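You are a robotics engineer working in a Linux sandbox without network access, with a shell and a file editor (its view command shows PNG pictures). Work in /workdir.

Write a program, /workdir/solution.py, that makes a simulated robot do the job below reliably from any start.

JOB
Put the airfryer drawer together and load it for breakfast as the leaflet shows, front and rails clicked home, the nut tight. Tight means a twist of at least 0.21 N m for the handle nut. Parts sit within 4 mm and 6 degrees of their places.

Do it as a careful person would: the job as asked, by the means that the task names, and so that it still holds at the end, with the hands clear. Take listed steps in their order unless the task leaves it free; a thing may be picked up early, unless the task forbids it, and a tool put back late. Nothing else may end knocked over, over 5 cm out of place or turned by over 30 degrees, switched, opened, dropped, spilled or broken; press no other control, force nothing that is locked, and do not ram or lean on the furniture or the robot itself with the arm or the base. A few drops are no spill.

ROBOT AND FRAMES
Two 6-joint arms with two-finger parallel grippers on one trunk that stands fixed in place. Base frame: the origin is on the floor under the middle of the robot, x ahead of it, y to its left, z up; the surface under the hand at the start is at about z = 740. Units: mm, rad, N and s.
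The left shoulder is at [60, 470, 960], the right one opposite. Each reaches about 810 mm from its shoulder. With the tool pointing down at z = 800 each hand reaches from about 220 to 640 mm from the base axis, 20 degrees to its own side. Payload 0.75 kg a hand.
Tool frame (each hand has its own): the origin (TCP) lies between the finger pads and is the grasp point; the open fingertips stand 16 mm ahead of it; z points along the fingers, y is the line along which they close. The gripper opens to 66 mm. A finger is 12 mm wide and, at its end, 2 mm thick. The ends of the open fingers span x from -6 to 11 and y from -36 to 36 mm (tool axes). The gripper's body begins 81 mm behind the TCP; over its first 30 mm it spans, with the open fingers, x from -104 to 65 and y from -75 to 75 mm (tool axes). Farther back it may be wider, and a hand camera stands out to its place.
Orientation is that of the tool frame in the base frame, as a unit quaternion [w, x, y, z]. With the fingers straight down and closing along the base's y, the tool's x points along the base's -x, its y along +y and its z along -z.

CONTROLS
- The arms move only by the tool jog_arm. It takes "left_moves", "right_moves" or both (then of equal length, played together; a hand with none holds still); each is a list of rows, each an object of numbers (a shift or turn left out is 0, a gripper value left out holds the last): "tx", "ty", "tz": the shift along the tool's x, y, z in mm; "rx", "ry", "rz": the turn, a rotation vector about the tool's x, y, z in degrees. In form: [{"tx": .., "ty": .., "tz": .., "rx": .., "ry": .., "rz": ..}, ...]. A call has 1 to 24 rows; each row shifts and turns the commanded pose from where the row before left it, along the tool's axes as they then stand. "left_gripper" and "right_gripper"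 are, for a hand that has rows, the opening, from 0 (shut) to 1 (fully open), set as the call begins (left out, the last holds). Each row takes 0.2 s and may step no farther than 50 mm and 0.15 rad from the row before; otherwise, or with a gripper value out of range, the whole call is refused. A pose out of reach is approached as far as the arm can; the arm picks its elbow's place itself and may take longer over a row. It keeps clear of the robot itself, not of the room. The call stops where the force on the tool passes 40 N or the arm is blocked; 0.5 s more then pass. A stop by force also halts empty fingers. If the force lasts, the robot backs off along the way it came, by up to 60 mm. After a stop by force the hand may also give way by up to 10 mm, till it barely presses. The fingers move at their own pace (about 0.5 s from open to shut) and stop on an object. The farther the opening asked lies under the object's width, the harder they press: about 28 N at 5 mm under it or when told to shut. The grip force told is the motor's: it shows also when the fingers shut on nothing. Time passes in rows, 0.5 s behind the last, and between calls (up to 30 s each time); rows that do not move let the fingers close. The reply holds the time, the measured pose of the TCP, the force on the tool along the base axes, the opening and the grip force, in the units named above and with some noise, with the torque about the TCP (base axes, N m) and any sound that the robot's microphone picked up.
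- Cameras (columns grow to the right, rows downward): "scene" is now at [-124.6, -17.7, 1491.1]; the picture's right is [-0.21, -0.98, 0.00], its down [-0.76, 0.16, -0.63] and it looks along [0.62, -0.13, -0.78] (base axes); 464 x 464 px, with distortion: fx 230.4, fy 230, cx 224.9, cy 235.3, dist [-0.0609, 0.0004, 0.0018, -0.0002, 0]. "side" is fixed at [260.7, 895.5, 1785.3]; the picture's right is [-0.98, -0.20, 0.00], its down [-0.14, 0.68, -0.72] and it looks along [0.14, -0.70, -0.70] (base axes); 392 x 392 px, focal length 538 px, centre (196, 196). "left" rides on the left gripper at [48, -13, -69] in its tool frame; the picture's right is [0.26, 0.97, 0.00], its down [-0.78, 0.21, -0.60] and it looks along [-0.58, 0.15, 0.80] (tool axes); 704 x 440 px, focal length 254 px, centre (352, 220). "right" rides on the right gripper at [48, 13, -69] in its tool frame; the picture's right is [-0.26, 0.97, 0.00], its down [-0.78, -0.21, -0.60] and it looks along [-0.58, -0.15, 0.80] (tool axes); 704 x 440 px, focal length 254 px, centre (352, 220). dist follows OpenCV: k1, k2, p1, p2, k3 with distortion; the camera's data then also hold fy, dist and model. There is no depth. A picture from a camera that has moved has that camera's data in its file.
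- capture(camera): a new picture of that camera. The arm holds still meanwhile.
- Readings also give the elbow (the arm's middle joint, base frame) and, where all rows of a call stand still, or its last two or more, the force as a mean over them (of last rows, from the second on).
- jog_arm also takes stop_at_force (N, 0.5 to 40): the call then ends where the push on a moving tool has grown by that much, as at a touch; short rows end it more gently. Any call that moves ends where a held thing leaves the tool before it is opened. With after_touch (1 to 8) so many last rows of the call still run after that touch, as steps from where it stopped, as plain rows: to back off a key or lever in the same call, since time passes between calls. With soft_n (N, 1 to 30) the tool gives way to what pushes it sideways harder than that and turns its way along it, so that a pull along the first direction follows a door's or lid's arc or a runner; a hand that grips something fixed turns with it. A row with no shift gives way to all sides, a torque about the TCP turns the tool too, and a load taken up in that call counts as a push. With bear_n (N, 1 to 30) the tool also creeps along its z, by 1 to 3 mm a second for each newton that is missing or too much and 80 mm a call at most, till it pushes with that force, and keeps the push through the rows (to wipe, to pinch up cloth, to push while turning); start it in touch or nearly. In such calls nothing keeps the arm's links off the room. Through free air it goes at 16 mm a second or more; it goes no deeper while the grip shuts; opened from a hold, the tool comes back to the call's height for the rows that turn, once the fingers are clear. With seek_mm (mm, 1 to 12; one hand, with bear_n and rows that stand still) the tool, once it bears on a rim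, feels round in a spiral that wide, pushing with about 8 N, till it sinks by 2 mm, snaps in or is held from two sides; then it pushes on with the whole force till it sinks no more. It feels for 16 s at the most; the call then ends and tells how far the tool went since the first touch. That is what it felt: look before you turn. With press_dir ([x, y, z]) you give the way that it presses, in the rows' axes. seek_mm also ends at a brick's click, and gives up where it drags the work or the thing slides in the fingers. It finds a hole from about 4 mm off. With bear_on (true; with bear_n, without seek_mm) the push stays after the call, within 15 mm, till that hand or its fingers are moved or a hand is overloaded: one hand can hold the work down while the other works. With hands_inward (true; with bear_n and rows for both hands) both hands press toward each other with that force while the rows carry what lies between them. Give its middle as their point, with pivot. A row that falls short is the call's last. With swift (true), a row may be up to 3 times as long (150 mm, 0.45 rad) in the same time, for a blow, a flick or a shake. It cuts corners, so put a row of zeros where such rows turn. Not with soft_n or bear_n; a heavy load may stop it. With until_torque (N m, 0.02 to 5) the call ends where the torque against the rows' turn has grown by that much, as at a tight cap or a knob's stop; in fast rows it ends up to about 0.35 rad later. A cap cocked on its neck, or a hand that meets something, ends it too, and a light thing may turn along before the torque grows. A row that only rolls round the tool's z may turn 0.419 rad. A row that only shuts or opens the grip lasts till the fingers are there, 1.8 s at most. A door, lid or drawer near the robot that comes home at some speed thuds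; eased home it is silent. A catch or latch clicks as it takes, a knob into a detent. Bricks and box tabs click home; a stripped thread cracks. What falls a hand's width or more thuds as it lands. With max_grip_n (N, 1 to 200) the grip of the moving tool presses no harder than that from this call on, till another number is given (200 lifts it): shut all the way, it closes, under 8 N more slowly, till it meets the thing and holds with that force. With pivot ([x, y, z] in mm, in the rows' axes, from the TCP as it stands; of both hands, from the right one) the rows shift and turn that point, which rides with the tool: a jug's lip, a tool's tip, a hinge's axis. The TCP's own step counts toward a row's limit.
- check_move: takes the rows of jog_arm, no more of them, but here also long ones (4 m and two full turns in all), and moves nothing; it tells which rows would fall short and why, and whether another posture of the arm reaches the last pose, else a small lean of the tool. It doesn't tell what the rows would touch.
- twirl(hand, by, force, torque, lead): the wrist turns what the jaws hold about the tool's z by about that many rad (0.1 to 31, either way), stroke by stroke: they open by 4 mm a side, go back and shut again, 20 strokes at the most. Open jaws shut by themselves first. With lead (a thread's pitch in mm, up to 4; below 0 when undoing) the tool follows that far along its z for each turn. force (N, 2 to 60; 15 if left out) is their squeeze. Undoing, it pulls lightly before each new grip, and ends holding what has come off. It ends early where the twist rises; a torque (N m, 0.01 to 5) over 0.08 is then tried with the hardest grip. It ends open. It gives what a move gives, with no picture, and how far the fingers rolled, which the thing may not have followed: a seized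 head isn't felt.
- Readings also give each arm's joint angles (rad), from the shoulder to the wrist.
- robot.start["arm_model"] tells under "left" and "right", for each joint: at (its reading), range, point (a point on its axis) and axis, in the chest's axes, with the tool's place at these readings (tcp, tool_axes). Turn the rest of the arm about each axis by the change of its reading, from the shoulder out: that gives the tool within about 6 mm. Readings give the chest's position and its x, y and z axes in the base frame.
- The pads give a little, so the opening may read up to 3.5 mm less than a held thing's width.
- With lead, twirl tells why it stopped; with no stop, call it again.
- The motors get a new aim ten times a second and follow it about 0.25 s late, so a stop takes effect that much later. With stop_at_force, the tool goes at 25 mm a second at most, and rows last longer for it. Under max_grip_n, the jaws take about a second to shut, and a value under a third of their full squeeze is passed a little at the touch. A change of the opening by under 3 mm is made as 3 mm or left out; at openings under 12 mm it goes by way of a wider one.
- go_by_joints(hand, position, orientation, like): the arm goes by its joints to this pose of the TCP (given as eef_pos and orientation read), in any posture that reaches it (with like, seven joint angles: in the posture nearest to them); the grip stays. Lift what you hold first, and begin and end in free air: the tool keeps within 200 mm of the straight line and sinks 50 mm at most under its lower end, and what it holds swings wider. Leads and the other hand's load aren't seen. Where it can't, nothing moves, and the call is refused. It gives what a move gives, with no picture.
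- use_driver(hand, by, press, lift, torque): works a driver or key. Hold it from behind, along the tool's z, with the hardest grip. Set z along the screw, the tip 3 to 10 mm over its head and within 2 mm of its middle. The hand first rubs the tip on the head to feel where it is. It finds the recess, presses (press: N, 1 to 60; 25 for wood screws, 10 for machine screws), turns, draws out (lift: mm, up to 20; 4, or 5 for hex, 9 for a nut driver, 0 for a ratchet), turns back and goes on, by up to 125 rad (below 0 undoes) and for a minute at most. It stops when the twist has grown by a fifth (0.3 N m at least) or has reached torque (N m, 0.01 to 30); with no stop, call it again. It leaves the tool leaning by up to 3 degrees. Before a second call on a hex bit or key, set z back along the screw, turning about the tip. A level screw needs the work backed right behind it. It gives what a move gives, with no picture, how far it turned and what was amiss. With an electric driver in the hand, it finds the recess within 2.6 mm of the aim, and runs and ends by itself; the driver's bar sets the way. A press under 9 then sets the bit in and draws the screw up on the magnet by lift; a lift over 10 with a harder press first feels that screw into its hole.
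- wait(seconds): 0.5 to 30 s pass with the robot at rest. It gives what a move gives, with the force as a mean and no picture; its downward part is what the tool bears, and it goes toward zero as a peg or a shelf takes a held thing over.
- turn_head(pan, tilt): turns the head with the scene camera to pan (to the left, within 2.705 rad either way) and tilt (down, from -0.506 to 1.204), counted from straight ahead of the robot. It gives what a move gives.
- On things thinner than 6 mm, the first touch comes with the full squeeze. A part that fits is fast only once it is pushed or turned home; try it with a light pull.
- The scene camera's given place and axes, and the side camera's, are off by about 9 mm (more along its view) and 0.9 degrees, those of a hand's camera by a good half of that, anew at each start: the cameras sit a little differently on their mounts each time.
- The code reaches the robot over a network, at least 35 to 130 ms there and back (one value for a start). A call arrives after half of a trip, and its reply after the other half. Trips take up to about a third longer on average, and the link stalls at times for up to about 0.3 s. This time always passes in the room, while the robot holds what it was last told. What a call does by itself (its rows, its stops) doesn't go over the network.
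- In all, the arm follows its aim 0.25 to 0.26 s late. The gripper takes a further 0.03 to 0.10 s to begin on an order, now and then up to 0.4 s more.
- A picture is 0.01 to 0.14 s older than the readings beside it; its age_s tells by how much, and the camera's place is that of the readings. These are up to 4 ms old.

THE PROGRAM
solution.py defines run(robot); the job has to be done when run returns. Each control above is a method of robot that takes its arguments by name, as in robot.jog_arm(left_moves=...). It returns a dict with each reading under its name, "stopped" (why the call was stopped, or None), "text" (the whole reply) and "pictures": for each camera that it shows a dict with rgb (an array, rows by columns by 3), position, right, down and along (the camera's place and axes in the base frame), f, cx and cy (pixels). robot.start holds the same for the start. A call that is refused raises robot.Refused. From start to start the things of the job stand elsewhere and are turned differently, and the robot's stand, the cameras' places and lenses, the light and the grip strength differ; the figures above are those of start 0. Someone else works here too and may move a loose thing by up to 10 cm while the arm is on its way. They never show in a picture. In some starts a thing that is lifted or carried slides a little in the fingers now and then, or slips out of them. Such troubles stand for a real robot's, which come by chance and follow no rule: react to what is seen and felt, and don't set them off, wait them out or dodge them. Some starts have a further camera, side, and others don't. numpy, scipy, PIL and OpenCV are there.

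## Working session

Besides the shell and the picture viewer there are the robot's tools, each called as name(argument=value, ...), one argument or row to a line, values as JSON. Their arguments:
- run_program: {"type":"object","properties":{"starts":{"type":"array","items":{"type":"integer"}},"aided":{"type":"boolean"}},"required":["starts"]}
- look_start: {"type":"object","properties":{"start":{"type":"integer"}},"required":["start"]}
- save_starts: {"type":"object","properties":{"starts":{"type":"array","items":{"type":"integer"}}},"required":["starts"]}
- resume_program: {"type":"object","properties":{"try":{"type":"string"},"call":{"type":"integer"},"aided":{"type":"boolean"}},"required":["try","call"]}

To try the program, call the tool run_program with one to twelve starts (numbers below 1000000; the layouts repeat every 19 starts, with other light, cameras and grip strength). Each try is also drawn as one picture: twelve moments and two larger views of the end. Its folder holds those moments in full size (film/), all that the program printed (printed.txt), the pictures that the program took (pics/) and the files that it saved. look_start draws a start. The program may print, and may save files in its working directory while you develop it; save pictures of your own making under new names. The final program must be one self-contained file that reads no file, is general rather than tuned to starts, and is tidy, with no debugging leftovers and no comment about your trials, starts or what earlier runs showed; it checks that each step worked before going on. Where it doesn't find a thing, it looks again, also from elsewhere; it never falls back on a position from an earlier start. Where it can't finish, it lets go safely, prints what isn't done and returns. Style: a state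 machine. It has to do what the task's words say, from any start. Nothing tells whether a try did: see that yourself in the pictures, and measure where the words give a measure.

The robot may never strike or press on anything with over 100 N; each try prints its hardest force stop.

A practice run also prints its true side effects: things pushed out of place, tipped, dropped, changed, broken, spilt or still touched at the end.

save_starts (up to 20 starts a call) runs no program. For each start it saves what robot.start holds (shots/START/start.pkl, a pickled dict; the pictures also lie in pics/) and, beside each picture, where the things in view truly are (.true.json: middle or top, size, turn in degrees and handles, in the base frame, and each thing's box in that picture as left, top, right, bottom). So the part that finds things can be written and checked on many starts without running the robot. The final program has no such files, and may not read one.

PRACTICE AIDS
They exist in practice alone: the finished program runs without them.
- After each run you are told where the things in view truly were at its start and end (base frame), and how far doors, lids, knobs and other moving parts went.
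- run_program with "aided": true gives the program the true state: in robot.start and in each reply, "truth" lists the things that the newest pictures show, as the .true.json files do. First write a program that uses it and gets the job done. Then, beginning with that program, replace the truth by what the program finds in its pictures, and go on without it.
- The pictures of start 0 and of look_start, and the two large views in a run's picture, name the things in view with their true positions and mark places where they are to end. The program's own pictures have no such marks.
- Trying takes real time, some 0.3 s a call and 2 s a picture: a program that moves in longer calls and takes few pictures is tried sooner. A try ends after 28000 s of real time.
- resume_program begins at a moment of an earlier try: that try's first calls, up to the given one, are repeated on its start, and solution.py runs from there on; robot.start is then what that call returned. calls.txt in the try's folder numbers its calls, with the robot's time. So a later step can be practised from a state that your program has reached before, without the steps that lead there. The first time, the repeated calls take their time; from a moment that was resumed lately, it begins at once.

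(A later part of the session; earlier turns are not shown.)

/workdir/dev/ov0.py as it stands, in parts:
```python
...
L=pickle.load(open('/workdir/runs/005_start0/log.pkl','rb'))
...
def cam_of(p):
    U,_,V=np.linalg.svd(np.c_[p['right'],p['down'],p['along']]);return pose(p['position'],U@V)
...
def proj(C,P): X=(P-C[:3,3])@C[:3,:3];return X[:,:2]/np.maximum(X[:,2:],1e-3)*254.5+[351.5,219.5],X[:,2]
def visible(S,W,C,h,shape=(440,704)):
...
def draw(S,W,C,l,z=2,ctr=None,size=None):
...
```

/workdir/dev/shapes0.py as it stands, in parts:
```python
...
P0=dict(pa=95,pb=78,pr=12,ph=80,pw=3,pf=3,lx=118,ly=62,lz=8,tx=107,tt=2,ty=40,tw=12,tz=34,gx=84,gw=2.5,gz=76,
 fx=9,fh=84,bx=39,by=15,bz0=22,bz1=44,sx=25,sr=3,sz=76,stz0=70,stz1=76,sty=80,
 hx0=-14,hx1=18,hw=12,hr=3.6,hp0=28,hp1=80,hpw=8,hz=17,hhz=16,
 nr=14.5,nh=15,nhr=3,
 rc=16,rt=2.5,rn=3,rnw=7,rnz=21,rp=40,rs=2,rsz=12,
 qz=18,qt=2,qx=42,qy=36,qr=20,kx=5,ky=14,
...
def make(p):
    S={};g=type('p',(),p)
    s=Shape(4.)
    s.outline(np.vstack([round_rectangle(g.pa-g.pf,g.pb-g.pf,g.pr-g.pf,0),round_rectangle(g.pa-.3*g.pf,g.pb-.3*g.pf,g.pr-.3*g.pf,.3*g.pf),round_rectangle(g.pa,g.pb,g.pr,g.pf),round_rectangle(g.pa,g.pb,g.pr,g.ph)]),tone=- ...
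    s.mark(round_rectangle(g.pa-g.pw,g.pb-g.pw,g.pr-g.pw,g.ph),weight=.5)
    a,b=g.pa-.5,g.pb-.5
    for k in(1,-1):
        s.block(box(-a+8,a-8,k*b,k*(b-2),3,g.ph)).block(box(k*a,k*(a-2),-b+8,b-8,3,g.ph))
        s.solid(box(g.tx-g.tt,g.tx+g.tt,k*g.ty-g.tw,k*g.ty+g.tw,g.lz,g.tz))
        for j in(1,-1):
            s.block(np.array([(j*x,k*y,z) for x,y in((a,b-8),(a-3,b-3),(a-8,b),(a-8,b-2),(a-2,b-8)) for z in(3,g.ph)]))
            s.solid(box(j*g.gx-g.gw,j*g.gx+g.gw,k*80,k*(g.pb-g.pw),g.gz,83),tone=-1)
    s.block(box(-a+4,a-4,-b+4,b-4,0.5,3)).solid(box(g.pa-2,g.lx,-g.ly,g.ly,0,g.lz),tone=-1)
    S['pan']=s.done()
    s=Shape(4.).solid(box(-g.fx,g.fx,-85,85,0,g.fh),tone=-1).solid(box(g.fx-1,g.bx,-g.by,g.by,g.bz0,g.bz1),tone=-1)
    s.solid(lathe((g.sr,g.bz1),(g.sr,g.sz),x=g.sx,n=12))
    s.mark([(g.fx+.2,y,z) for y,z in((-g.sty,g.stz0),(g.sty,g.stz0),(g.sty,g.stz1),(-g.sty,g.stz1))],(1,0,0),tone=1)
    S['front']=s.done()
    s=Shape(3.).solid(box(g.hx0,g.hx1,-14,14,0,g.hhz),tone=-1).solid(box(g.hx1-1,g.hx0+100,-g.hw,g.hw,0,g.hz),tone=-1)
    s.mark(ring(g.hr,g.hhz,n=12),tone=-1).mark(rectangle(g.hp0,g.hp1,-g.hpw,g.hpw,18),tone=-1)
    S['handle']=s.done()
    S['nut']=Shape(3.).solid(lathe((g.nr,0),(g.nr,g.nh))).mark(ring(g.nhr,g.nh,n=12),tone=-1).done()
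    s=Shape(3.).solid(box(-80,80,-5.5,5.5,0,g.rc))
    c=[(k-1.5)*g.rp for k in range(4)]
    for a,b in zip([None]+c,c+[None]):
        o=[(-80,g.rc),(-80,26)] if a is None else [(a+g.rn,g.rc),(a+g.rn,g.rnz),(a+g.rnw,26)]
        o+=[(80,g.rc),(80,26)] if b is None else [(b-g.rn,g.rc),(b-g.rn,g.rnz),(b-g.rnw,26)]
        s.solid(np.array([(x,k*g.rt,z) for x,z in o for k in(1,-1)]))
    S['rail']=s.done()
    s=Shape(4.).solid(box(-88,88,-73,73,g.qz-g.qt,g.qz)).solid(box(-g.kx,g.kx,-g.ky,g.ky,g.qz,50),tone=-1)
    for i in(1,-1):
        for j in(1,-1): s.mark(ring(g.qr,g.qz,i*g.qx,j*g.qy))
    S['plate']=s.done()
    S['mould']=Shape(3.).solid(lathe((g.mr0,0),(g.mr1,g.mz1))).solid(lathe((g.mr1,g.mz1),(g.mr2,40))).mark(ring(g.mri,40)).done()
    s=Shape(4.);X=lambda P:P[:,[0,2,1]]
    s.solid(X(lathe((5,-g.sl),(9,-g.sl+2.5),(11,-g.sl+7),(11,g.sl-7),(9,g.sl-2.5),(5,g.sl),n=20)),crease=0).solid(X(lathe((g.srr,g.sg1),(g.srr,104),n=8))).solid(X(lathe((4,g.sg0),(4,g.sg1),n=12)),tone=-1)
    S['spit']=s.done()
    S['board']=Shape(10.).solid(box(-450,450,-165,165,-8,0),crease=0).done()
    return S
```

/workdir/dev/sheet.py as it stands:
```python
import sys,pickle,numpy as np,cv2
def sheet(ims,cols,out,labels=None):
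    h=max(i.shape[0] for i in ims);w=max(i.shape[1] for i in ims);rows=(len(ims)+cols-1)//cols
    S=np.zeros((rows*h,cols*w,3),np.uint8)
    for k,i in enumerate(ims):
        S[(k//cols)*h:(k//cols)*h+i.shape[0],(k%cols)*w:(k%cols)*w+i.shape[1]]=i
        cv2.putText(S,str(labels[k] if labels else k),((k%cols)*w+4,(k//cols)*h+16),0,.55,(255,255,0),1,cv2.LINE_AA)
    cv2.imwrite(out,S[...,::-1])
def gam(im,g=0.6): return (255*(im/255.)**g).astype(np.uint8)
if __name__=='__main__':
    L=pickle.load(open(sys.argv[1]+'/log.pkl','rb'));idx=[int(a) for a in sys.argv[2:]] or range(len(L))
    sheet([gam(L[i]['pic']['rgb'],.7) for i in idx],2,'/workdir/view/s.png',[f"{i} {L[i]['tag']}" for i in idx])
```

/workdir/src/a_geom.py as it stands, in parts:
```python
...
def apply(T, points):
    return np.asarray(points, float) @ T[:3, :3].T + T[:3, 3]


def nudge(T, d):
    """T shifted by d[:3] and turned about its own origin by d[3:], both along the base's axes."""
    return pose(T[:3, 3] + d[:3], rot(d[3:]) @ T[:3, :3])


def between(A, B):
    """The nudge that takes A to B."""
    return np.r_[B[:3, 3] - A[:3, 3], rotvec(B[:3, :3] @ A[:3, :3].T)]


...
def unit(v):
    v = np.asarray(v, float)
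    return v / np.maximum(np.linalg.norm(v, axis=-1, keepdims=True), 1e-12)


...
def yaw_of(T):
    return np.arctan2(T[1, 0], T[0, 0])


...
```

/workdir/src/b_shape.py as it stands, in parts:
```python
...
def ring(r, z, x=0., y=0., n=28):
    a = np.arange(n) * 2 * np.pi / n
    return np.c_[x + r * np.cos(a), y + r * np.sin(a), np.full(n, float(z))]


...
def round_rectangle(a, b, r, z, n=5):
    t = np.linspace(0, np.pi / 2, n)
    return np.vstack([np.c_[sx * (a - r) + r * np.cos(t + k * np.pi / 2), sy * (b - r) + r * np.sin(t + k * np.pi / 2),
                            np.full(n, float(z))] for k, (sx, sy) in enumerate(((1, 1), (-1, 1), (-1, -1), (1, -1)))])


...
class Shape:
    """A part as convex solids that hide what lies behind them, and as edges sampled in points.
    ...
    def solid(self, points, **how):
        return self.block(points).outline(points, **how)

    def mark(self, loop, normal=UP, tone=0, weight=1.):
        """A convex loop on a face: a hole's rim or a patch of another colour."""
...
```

View /workdir/view/s.png

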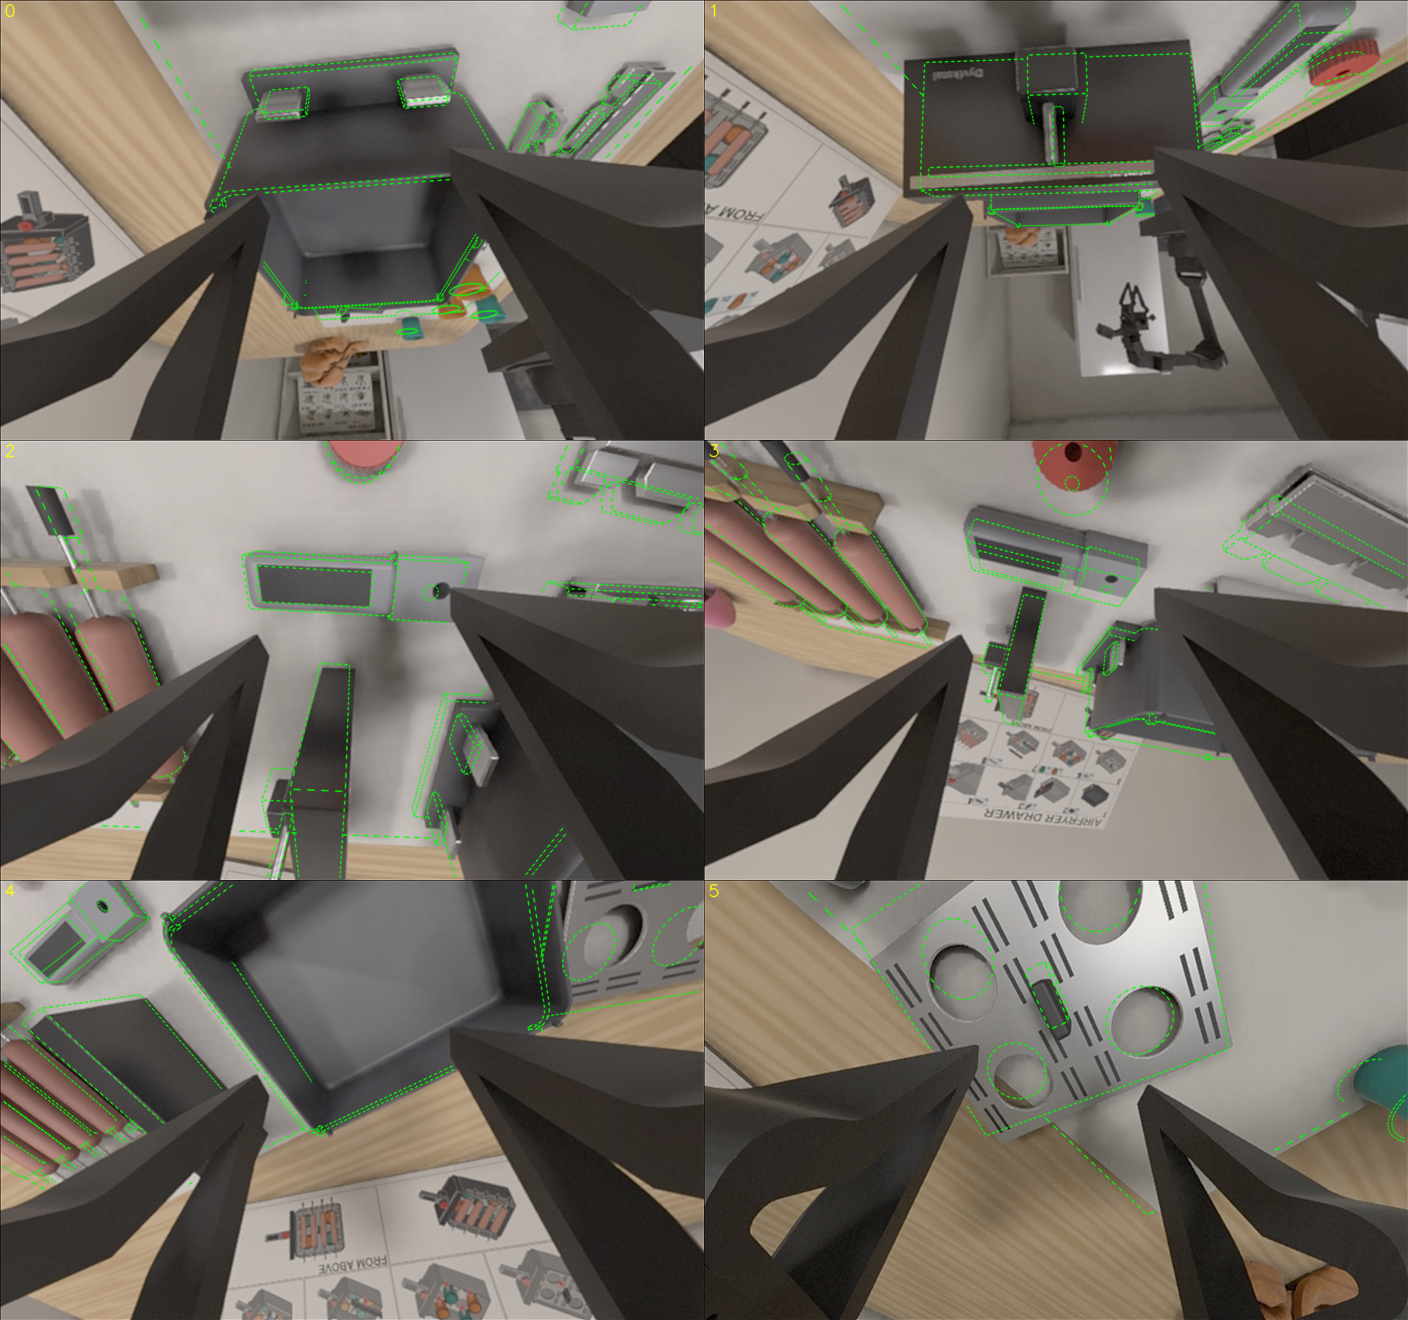

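```bash
cd /workdir/dev; cat > fit0.py <<'EOF'
from ov0 import *
from scipy.spatial import cKDTree
def feat(rgb):
    f=cv2.GaussianBlur(rgb.astype(np.float32),(0,0),.6);return f
def measure(F,uv,nv,tone,R):
    s=np.arange(-R-1,R+1.01,.5);tv=np.c_[-nv[:,1],nv[:,0]];acc=0
    for o in(-1.5,0,1.5):
        p=(uv+o*tv)[:,None]+s[None,:,None]*nv[:,None];acc=acc+cv2.remap(F,p[...,0].astype('f'),p[...,1].astype('f'),cv2.INTER_LINEAR,borderMode=cv2.BORDER_REPLICATE)/3
    d=(acc[:,2:]-acc[:,:-2]);m=acc[:,1:-1].mean(2);dl=d.mean(2);dc=np.linalg.norm(d-dl[...,None],axis=2)
    dl=np.where(dl*tone[:,None]>0,dl*.3,dl);g=np.hypot(dl,dc*.8)
    pk=(g[:,1:-1]>g[:,:-2])&(g[:,1:-1]>=g[:,2:]);den=g[:,:-2]-2*g[:,1:-1]+g[:,2:]
    pos=s[2:-2]+.5*np.clip(.5*(g[:,:-2]-g[:,2:])/np.minimum(den,-1e-6),-.5,.5)
    c=g[:,1:-1]/(1.5+.04*m[:,1:-1]);st=pk*c**2/(1+c**2)
    return pos,st
def gather(S,W,C,l):
    out=[]
    for k,((n,T),(i,w,t)) in enumerate(zip(W,visible(S,W,C,l['cam']))):
        s=S[n]
        if not len(i):continue
        P=apply(T,s.point[i]);A=s.along[i]@T[:3,:3].T;O=(s.n1[i]*(s.sharp[i,None]>=0)+s.n2[i])@T[:3,:3].T
        uv,z=proj(C,P);tv=proj(C,P+.1*A)[0]-uv;ln=np.linalg.norm(tv,axis=1)*10*s.length[i];tv=unit(tv);nv=np.c_[-tv[:,1],tv[:,0]]
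        nv*=np.sign(np.sum(nv*(proj(C,P+.1*O)[0]-uv),1)+1e-12)[:,None]
        out.append(np.c_[np.full(len(i),k),i,P,uv,nv,t,w*np.minimum(ln,8)/8])
    return np.vstack(out)
def jac(C,P,nv):
    X=(P-C[:3,3])@C[:3,:3];g=254.5/X[:,2:]*np.c_[nv,-np.sum(nv*X[:,:2],1)/X[:,2]];g=g@C[:3,:3].T
    return g
def soft(pos,st,cur,sig):
    e=pos-cur[:,None];w=st*np.exp(-.5*(e/sig)**2);t=w.sum(1)
    return (w*e).sum(1)/(t+1e-9),t/(t+.15)
def fitcam(S,W,C,l,F,sigs=(8,6,5,4,3,2.5,2,1.5,1.2,1,.8,.8)):
    C0=C
    for sig in sigs:
        G=gather(S,W,C,l);P,uv,nv=G[:,2:5],G[:,5:7],G[:,7:9];pos,st=measure(F,uv,nv,G[:,9],int(3*sig+2))
        g=jac(C,P,nv);J=np.c_[-g,-np.cross(P-C[:3,3],g)];d=np.zeros(6);Pi=np.diag([1/100]*3+[1/(4*DEG)**2]*3)
        for it in range(4):
            r,w=soft(pos,st,J@d,sig);w=w*G[:,10]/sig**2*.3
            d+=np.linalg.solve(J.T@(J*w[:,None])+Pi,J.T@(w*r)-Pi@(between(C0,C)+d))
        C=nudge(C,d)
    r,w=soft(pos,st,J@d,.8);return C,(w*G[:,10]).sum()/G[:,10].sum()
def dshape(S,p):
    D={}
    for k in p:
        q=dict(p);q[k]+=.05;S2=make(q)
        for n in S:
            a,b=S[n],S2[n]
            if a.point.shape==b.point.shape and np.allclose(a.point,b.point):continue
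            f=lambda s:np.c_[s.point,20*(s.n1+s.n2),20*np.abs(s.along)]
            j=cKDTree(f(b)).query(f(a))[1];d=b.point[j]-a.point;d-=a.along*np.sum(d*a.along,1,keepdims=True);d/=.05
            d[np.linalg.norm(d,axis=1)>2.5]=0;D[k]=(n,d)
    return D
def joint(p,W,Cs,Fs,sig,fixed=(),use=None):
    S=make(p);D={k:v for k,v in dshape(S,p).items() if k not in fixed};K=list(D);nW=len(W);n=len(K)+6*nW+6*len(Cs);rows=[]
    for c,(C,l,F) in enumerate(zip(Cs,L,Fs)):
        if use is not None and c not in use: continue
        G=gather(S,W,C,l);P,uv,nv=G[:,2:5],G[:,5:7],G[:,7:9];pos,st=measure(F,uv,nv,G[:,9],int(3*sig+2));g=jac(C,P,nv)
        J=np.zeros((len(G),n));o=len(K)+6*nW+6*c;J[:,o:o+6]=np.c_[-g,-np.cross(P-C[:3,3],g)]
        for k,(nm,T) in enumerate(W):
            m=G[:,0]==k;i=G[m,1].astype(int);o=len(K)+6*k;J[m,o:o+6]=np.c_[g[m],np.cross(P[m]-T[:3,3],g[m])]
            for a,key in enumerate(K):
                if D[key][0]==nm: J[m,a]=np.sum(g[m]*(D[key][1][i]@T[:3,:3].T),1)
        from scipy.sparse import csr_matrix
        rows.append((csr_matrix(J),pos,st,G[:,10]))
    pr=np.r_[np.full(len(K),1.),np.concatenate([[.05,.05,.001,1e-5,1e-5,1e-4] if nm=='board' else [1,1,.3 if nm=='spit' else .001,1e-5,1e-5,.01] for nm,T in W]),np.tile([5,5,5,.05,.05,.05],len(Cs))]
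    d=np.zeros(n)
    for it in range(5):
        H=np.diag(1/pr**2);b=-d/pr**2;sc=[]
        for J,pos,st,wt in rows:
            r,w=soft(pos,st,J@d,sig);sc.append((w*wt).sum()/wt.sum());w=w*wt/sig**2*.3;H+=(J.T@J.multiply(w[:,None])).toarray();b+=J.T@(w*r)
        d+=np.linalg.solve(H,b)
    p=dict(p)
    for a,k in enumerate(K):p[k]=float(p[k]+d[a])
    W=[(nm,nudge(T,d[len(K)+6*k:][:6])) for k,(nm,T) in enumerate(W)];Cs=[nudge(C,d[len(K)+6*nW+6*c:][:6]) for c,C in enumerate(Cs)]
    return p,W,Cs,np.array(sc)
Fs=[feat(l['pic']['rgb']) for l in L]
if __name__=='__main__':
    p=dict(P0);S=make(p);Cs=[]
    for l,F in zip(L,Fs):
        C0=cam_of(l['pic']);C,sc=fitcam(S,W,C0,l,F);d=between(C0,C);print(l['tag'],round(sc,2),d[:3],d[3:]/DEG);Cs.append(C)
    for sig in(3,2.5,2,1.5,1.2,1):
        p,W,Cs,sc=joint(p,W,Cs,Fs,sig,fixed=('fx','hx0'));print(sig,sc.mean())
    print(sc);print({k:round(v,1) for k,v in p.items()})
    pickle.dump((p,W,Cs),open('fit0.pkl','wb'));S=make(p)
    sheet([draw(S,W,Cs[i],L[i],1) for i in(0,4,9,10,21,24)],2,'/workdir/view/s.png')
EOF
time python3 fit0.py
```

```text
tongue az-90 el60 d160 0.61 [ 0.23  8.96 -4.58] [-1.14  0.72 -0.6 ]
tongue az-130 el50 d170 0.58 [ 1.62  9.7  -5.88] [-0.09  0.54 -1.11]
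tongue az-170 el55 d170 0.71 [ 4.97  3.52 -7.3 ] [-0.61 -0.19 -1.57]
tongue az-90 el85 d170 0.71 [ 0.92  5.08 -8.55] [-2.39 -0.12 -1.88]
front az-90 el30 d160 0.57 [-2.53 11.41 -3.8 ] [ 0.06  2.11 -0.2 ]
front az-140 el40 d150 0.48 [ 1.4   4.81 -0.91] [ 0.62  1.37 -0.09]
front az-90 el85 d150 0.64 [-0.18  2.63 -6.6 ] [-1.65  0.34 -1.55]
front az150 el55 d150 0.62 [ 4.81  0.46 -5.25] [-0.86 -0.69 -1.54]
front az180 el60 d140 0.65 [ 4.13  2.06 -7.46] [-0.34  0.66 -1.04]
handle az180 el85 d130 0.61 [ 2.89  2.95 -8.25] [-1.91  0.15 -1.22]
handle az180 el45 d160 0.45 [-9.2  -2.4  -7.01] [ 0.62 -2.49  0.42]
handle az-90 el45 d160 0.64 [-0.79 10.95 -5.26] [-0.01  1.74 -0.24]
handle az90 el50 d140 0.71 [ 3.72 -5.52 -4.94] [-1.73 -0.93 -1.41]
rail az180 el85 d130 0.65 [ 0.61 -0.36 -7.02] [-0.78 -1.32 -1.55]
rail az180 el40 d180 0.71 [ 8.95  1.66 -2.57] [ 1.23 -1.88 -1.1 ]
rail az-90 el40 d180 0.68 [-3.01  9.16 -3.38] [-0.25  1.37 -0.47]
rail az0 el60 d130 0.67 [-3.28  0.27 -5.03] [-1.78  0.31 -1.61]
rail az-135 el45 d160 0.66 [ 4.19  4.96 -5.63] [ 0.53  0.52 -0.82]
spit az180 el85 d150 0.72 [ 3.75  2.19 -7.49] [-1.45  0.91 -1.39]
spit az180 el40 d170 0.67 [-5.7   4.28 -8.  ] [ 0.66 -0.72 -0.5 ]
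spit az-90 el45 d150 0.69 [ 2.45  9.79 -3.17] [-0.74  2.4  -0.32]
pan az180 el85 d200 0.61 [-0.16  0.53 -7.04] [-1.7  -0.18 -1.74]
pan az180 el55 d200 0.55 [ 5.73  1.82 -0.95] [ 0.22 -0.83 -1.77]
pan az-120 el55 d200 0.68 [ 1.28  7.72 -5.89] [-1.15  0.86 -1.17]
plate az180 el85 d170 0.71 [-3.73  0.43  4.19] [-1.79  0.07 -4.25]
plate az150 el45 d170 0.65 [-3.18  0.44  0.7 ] [ 2.7  -1.18 -3.18]
plate az100 el35 d190 0.66 [-2.34  3.56 -2.46] [-0.03 -3.98 -2.48]
mould az180 el85 d140 0.65 [-5.48  4.85 -0.32] [-0.74  0.27 -3.88]
mould az150 el35 d180 0.71 [-2.49  2.63 -5.07] [ 2.73 -1.55 -2.19]
3 0.8598341272834286
2.5 0.8537849371354352
2 0.8401442316642292
1.5 0.8192828791127378
1.2 0.8001247091520911
1 0.7819827877064779
[0.8  0.76 0.79 0.79 0.79 0.81 0.76 0.77 0.78 0.75 0.51 0.8  0.79 0.8  0.79 0.77 0.78 0.8  0.82 0.74 0.77 0.79 0.73 0.82 0.83 0.83 0.83 0.84 0.84]
{'pa': 94.8, 'pb': 78.9, 'pr': 10.1, 'ph': 78.1, 'pw': 0.1, 'pf': 5.7, 'lx': 117.9, 'ly': 61.4, 'lz': 10.2, 'tx': 107.4, 'tt': 2.0, 'ty': 40.0, 'tw': 11.6, 'tz': 36.0, 'gx': 82.9, 'gw': 1.9, 'gz': 78.2, 'fx': 9, 'fh': 84.6, 'bx': 37.3, 'by': 13.4, 'bz0': 23.5, 'bz1': 44.7, 'sx': 26.2, 'sr': 2.7, 'sz': 74.6, 'stz0': 72.0, 'stz1': 79.4, 'sty': 79.9, 'hx0': -14, 'hx1': 20.4, 'hw': 11.8, 'hr': 3.7, 'hp0': 30.7, 'hp1': 78.6, 'hpw': 8.0, 'hz': 15.6, 'hhz': 18.0, 'nr': 14.8, 'nh': 14.6, 'nhr': 3.1, 'rc': 15.9, 'rt': 1.9, 'rn': 2.9, 'rnw': 6.9, 'rnz': 21.2, 'rp': 40.2, 'rs': 2, 'rsz': 12, 'qz': 15.1, 'qt': 3.0, 'qx': 45.1, 'qy': 36.0, 'qr': 21.6, 'kx': 3.9, 'ky': 14.5, 'mr0': 18.7, 'mr1': 19.0, 'mz1': 22.0, 'mr2': 24.0, 'mri': 24.0, 'sl': 60.3, 'sg0': -103.0, 'sg1': -86.4, 'srr': 1.7, 'rkx': 78, 'rkw': 5, 'rky0': -424, 'rky1': -264}
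real	1m40.266s
user	1m39.927s
sys	0m0.512s
```

View /workdir/view/s.png

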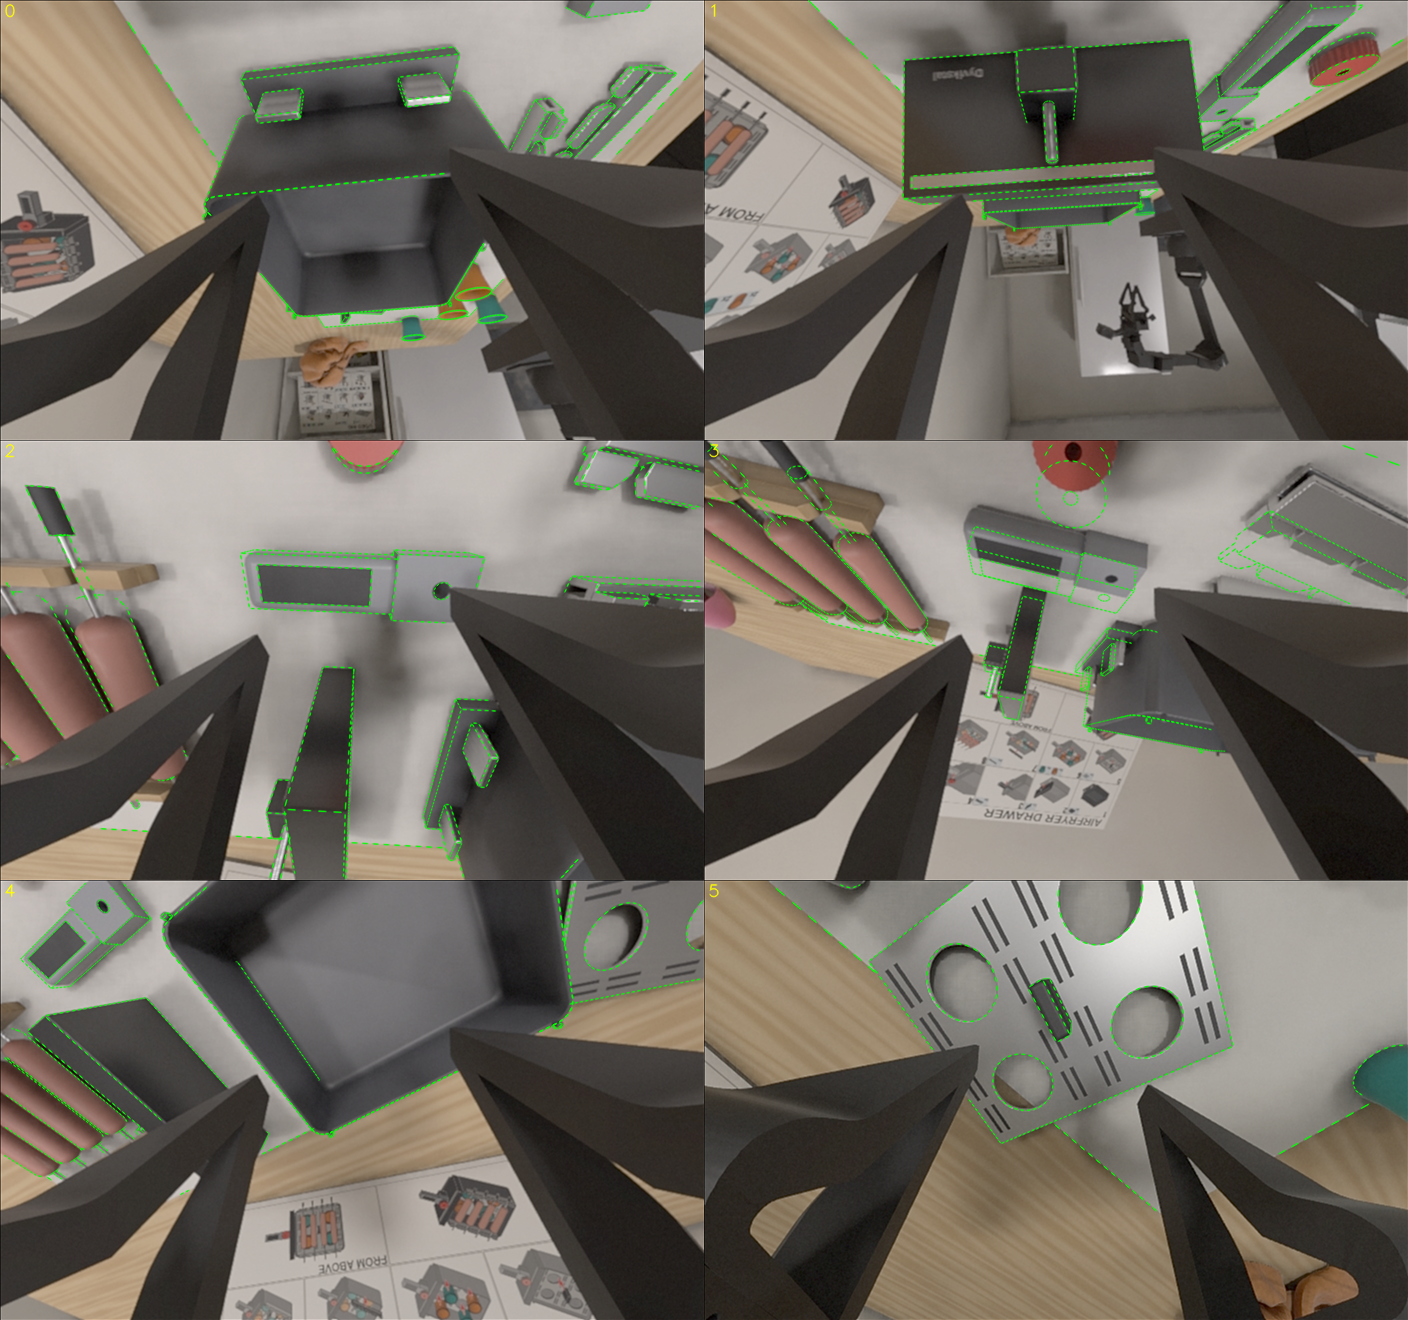

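```bash
cd /workdir/dev; python3 - <<'EOF'
import re
s=open('shapes0.py').read()
s=s.replace("    s.mark(round_rectangle(g.pa-g.pw,g.pb-g.pw,g.pr-g.pw,g.ph),weight=.5)\n","").replace(".mark(ring(g.mri,40))","")
s=s.replace("box(-a+4,a-4,-b+4,b-4,0.5,3)","box(-a+2,a-2,-b+2,b-2,2,4)")
s=s.replace("s=Shape(3.).solid(box(g.hx0,g.hx1,-14,14,0,g.hhz),tone=-1).solid(box(g.hx1-1,g.hx0+100,-g.hw,g.hw,0,g.hz),tone=-1)",
 "s=Shape(3.).solid(box(g.hx0,g.hx1,-14,14,0,g.hhz),tone=-1).solid(np.vstack([round_rectangle(g.hw-k,g.hz/2-k,g.hrr-k,x,n=4)[:,[2,0,1]]+[0,0,g.hz/2] for x,k in((g.hx1-1,0),(g.hx0+100-g.hrr,0),(g.hx0+100-.3*g.hrr,.3*g.hrr),(g.hx0+100,.95*g.hrr))]),tone=-1,crease=0)")
s=s.replace("hhz=16,","hhz=16,hrr=4,")
open('shapes0.py','w').write(s)
EOF
cat > fit1.py <<'EOF'
from fit0 import *
p,W,Cs=pickle.load(open('fit0.pkl','rb'));p.update(pw=3,hrr=4,hz=17.6,pb=78)
S=make(p)
C0=cam_of(L[10]['pic']);Cs[10],sc=fitcam(S,W,nudge(C0,np.r_[8,1,-3,1.2*DEG,-1.8*DEG,-1*DEG]),L[10],Fs[10]);print(sc)
for sig in(1.5,1.2,1,.8,.8):
    p,W,Cs,sc=joint(p,W,Cs,Fs,sig,fixed=('hx0','pw','mri'));print(sig,sc.mean())
print(sc);print({k:round(v,1) for k,v in p.items()})
for n,T in W: print(n,T[:3,3],yaw_of(T)/DEG)
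pickle.dump((p,W,Cs),open('fit1.pkl','wb'));S=make(p)
sheet([draw(S,W,Cs[i],L[i],z,c,(660,440)) for i,c,z in((4,(345,110),3),(3,(400,230),4),(5,(345,125),3.5),(10,(350,100),3),(28,(350,120),4),(21,(180,60),5))],2,'/workdir/view/s.png')
EOF
time python3 fit1.py
```

```text
0.7227665560216456
1.5 0.8299534458651733
1.2 0.81410014975118
1 0.7984201519825841
0.8 0.7751688585230416
0.8 0.7742871473984355
[0.78 0.79 0.79 0.78 0.79 0.78 0.74 0.77 0.8  0.75 0.73 0.78 0.78 0.77 0.77 0.75 0.77 0.77 0.8  0.7  0.74 0.8  0.63 0.81 0.81 0.82 0.81 0.82 0.82]
{'pa': 94.9, 'pb': 80.0, 'pr': 11.4, 'ph': 77.5, 'pw': 3, 'pf': 7.0, 'lx': 118.1, 'ly': 61.7, 'lz': 9.6, 'tx': 107.5, 'tt': 2.1, 'ty': 40.1, 'tw': 11.7, 'tz': 35.4, 'gx': 82.8, 'gw': 1.4, 'gz': 77.8, 'fx': 9.7, 'fh': 83.9, 'bx': 37.4, 'by': 13.4, 'bz0': 22.8, 'bz1': 44.1, 'sx': 26.4, 'sr': 2.8, 'sz': 73.9, 'stz0': 71.8, 'stz1': 79.1, 'sty': 80.4, 'hx0': -14, 'hx1': 20.7, 'hw': 12.3, 'hr': 3.7, 'hp0': 30.7, 'hp1': 78.7, 'hpw': 8.0, 'hz': 17.8, 'hhz': 17.8, 'nr': 14.8, 'nh': 14.7, 'nhr': 3.2, 'rc': 16.0, 'rt': 1.9, 'rn': 2.9, 'rnw': 6.9, 'rnz': 21.1, 'rp': 40.2, 'rs': 2, 'rsz': 12, 'qz': 15.0, 'qt': 3.2, 'qx': 45.2, 'qy': 36.1, 'qr': 21.7, 'kx': 3.8, 'ky': 14.6, 'mr0': 18.8, 'mr1': 19.0, 'mz1': 22.0, 'mr2': 24.1, 'mri': 24.0, 'sl': 59.9, 'sg0': -103.5, 'sg1': -86.9, 'srr': 1.7, 'rkx': 78, 'rkw': 5, 'rky0': -424, 'rky1': -264, 'hrr': 5.0}
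pan [ 495.32 -100.05  748.  ] -89.95856021068975
front [ 500.56 -290.59  748.  ] -89.98198665209001
handle [ 364.96 -244.94  748.  ] -89.98523982491118
nut [ 307.67 -280.62  748.  ] 1.1742726185434251e-09
rail [ 364.9  -100.05  748.  ] -89.9682520485116
rail [ 308.89 -114.48  753.5 ] 82.33810478646345
plate [535.28 117.67 748.  ] -18.838772596837426
mould [279.6  212.14 748.  ] -0.0015239873172385968
mould [351.79  77.01 748.  ] -0.0005482388104379967
mould [359.73 168.01 748.  ] -0.005880267226843527
mould [410.93 311.97 748.  ] -0.018708155461530856
spit [ 435.56 -405.2   762.99] -90.0983050907706
spit [ 435.61 -445.22  763.05] -90.14982841217055
spit [ 435.66 -485.28  763.02] -90.09386866336871
spit [ 435.84 -525.3   762.9 ] -90.22878400968673
board [ 440.   -119.99  748.  ] -89.99976676509858
real	1m19.073s
user	1m18.770s
sys	0m0.325s
```

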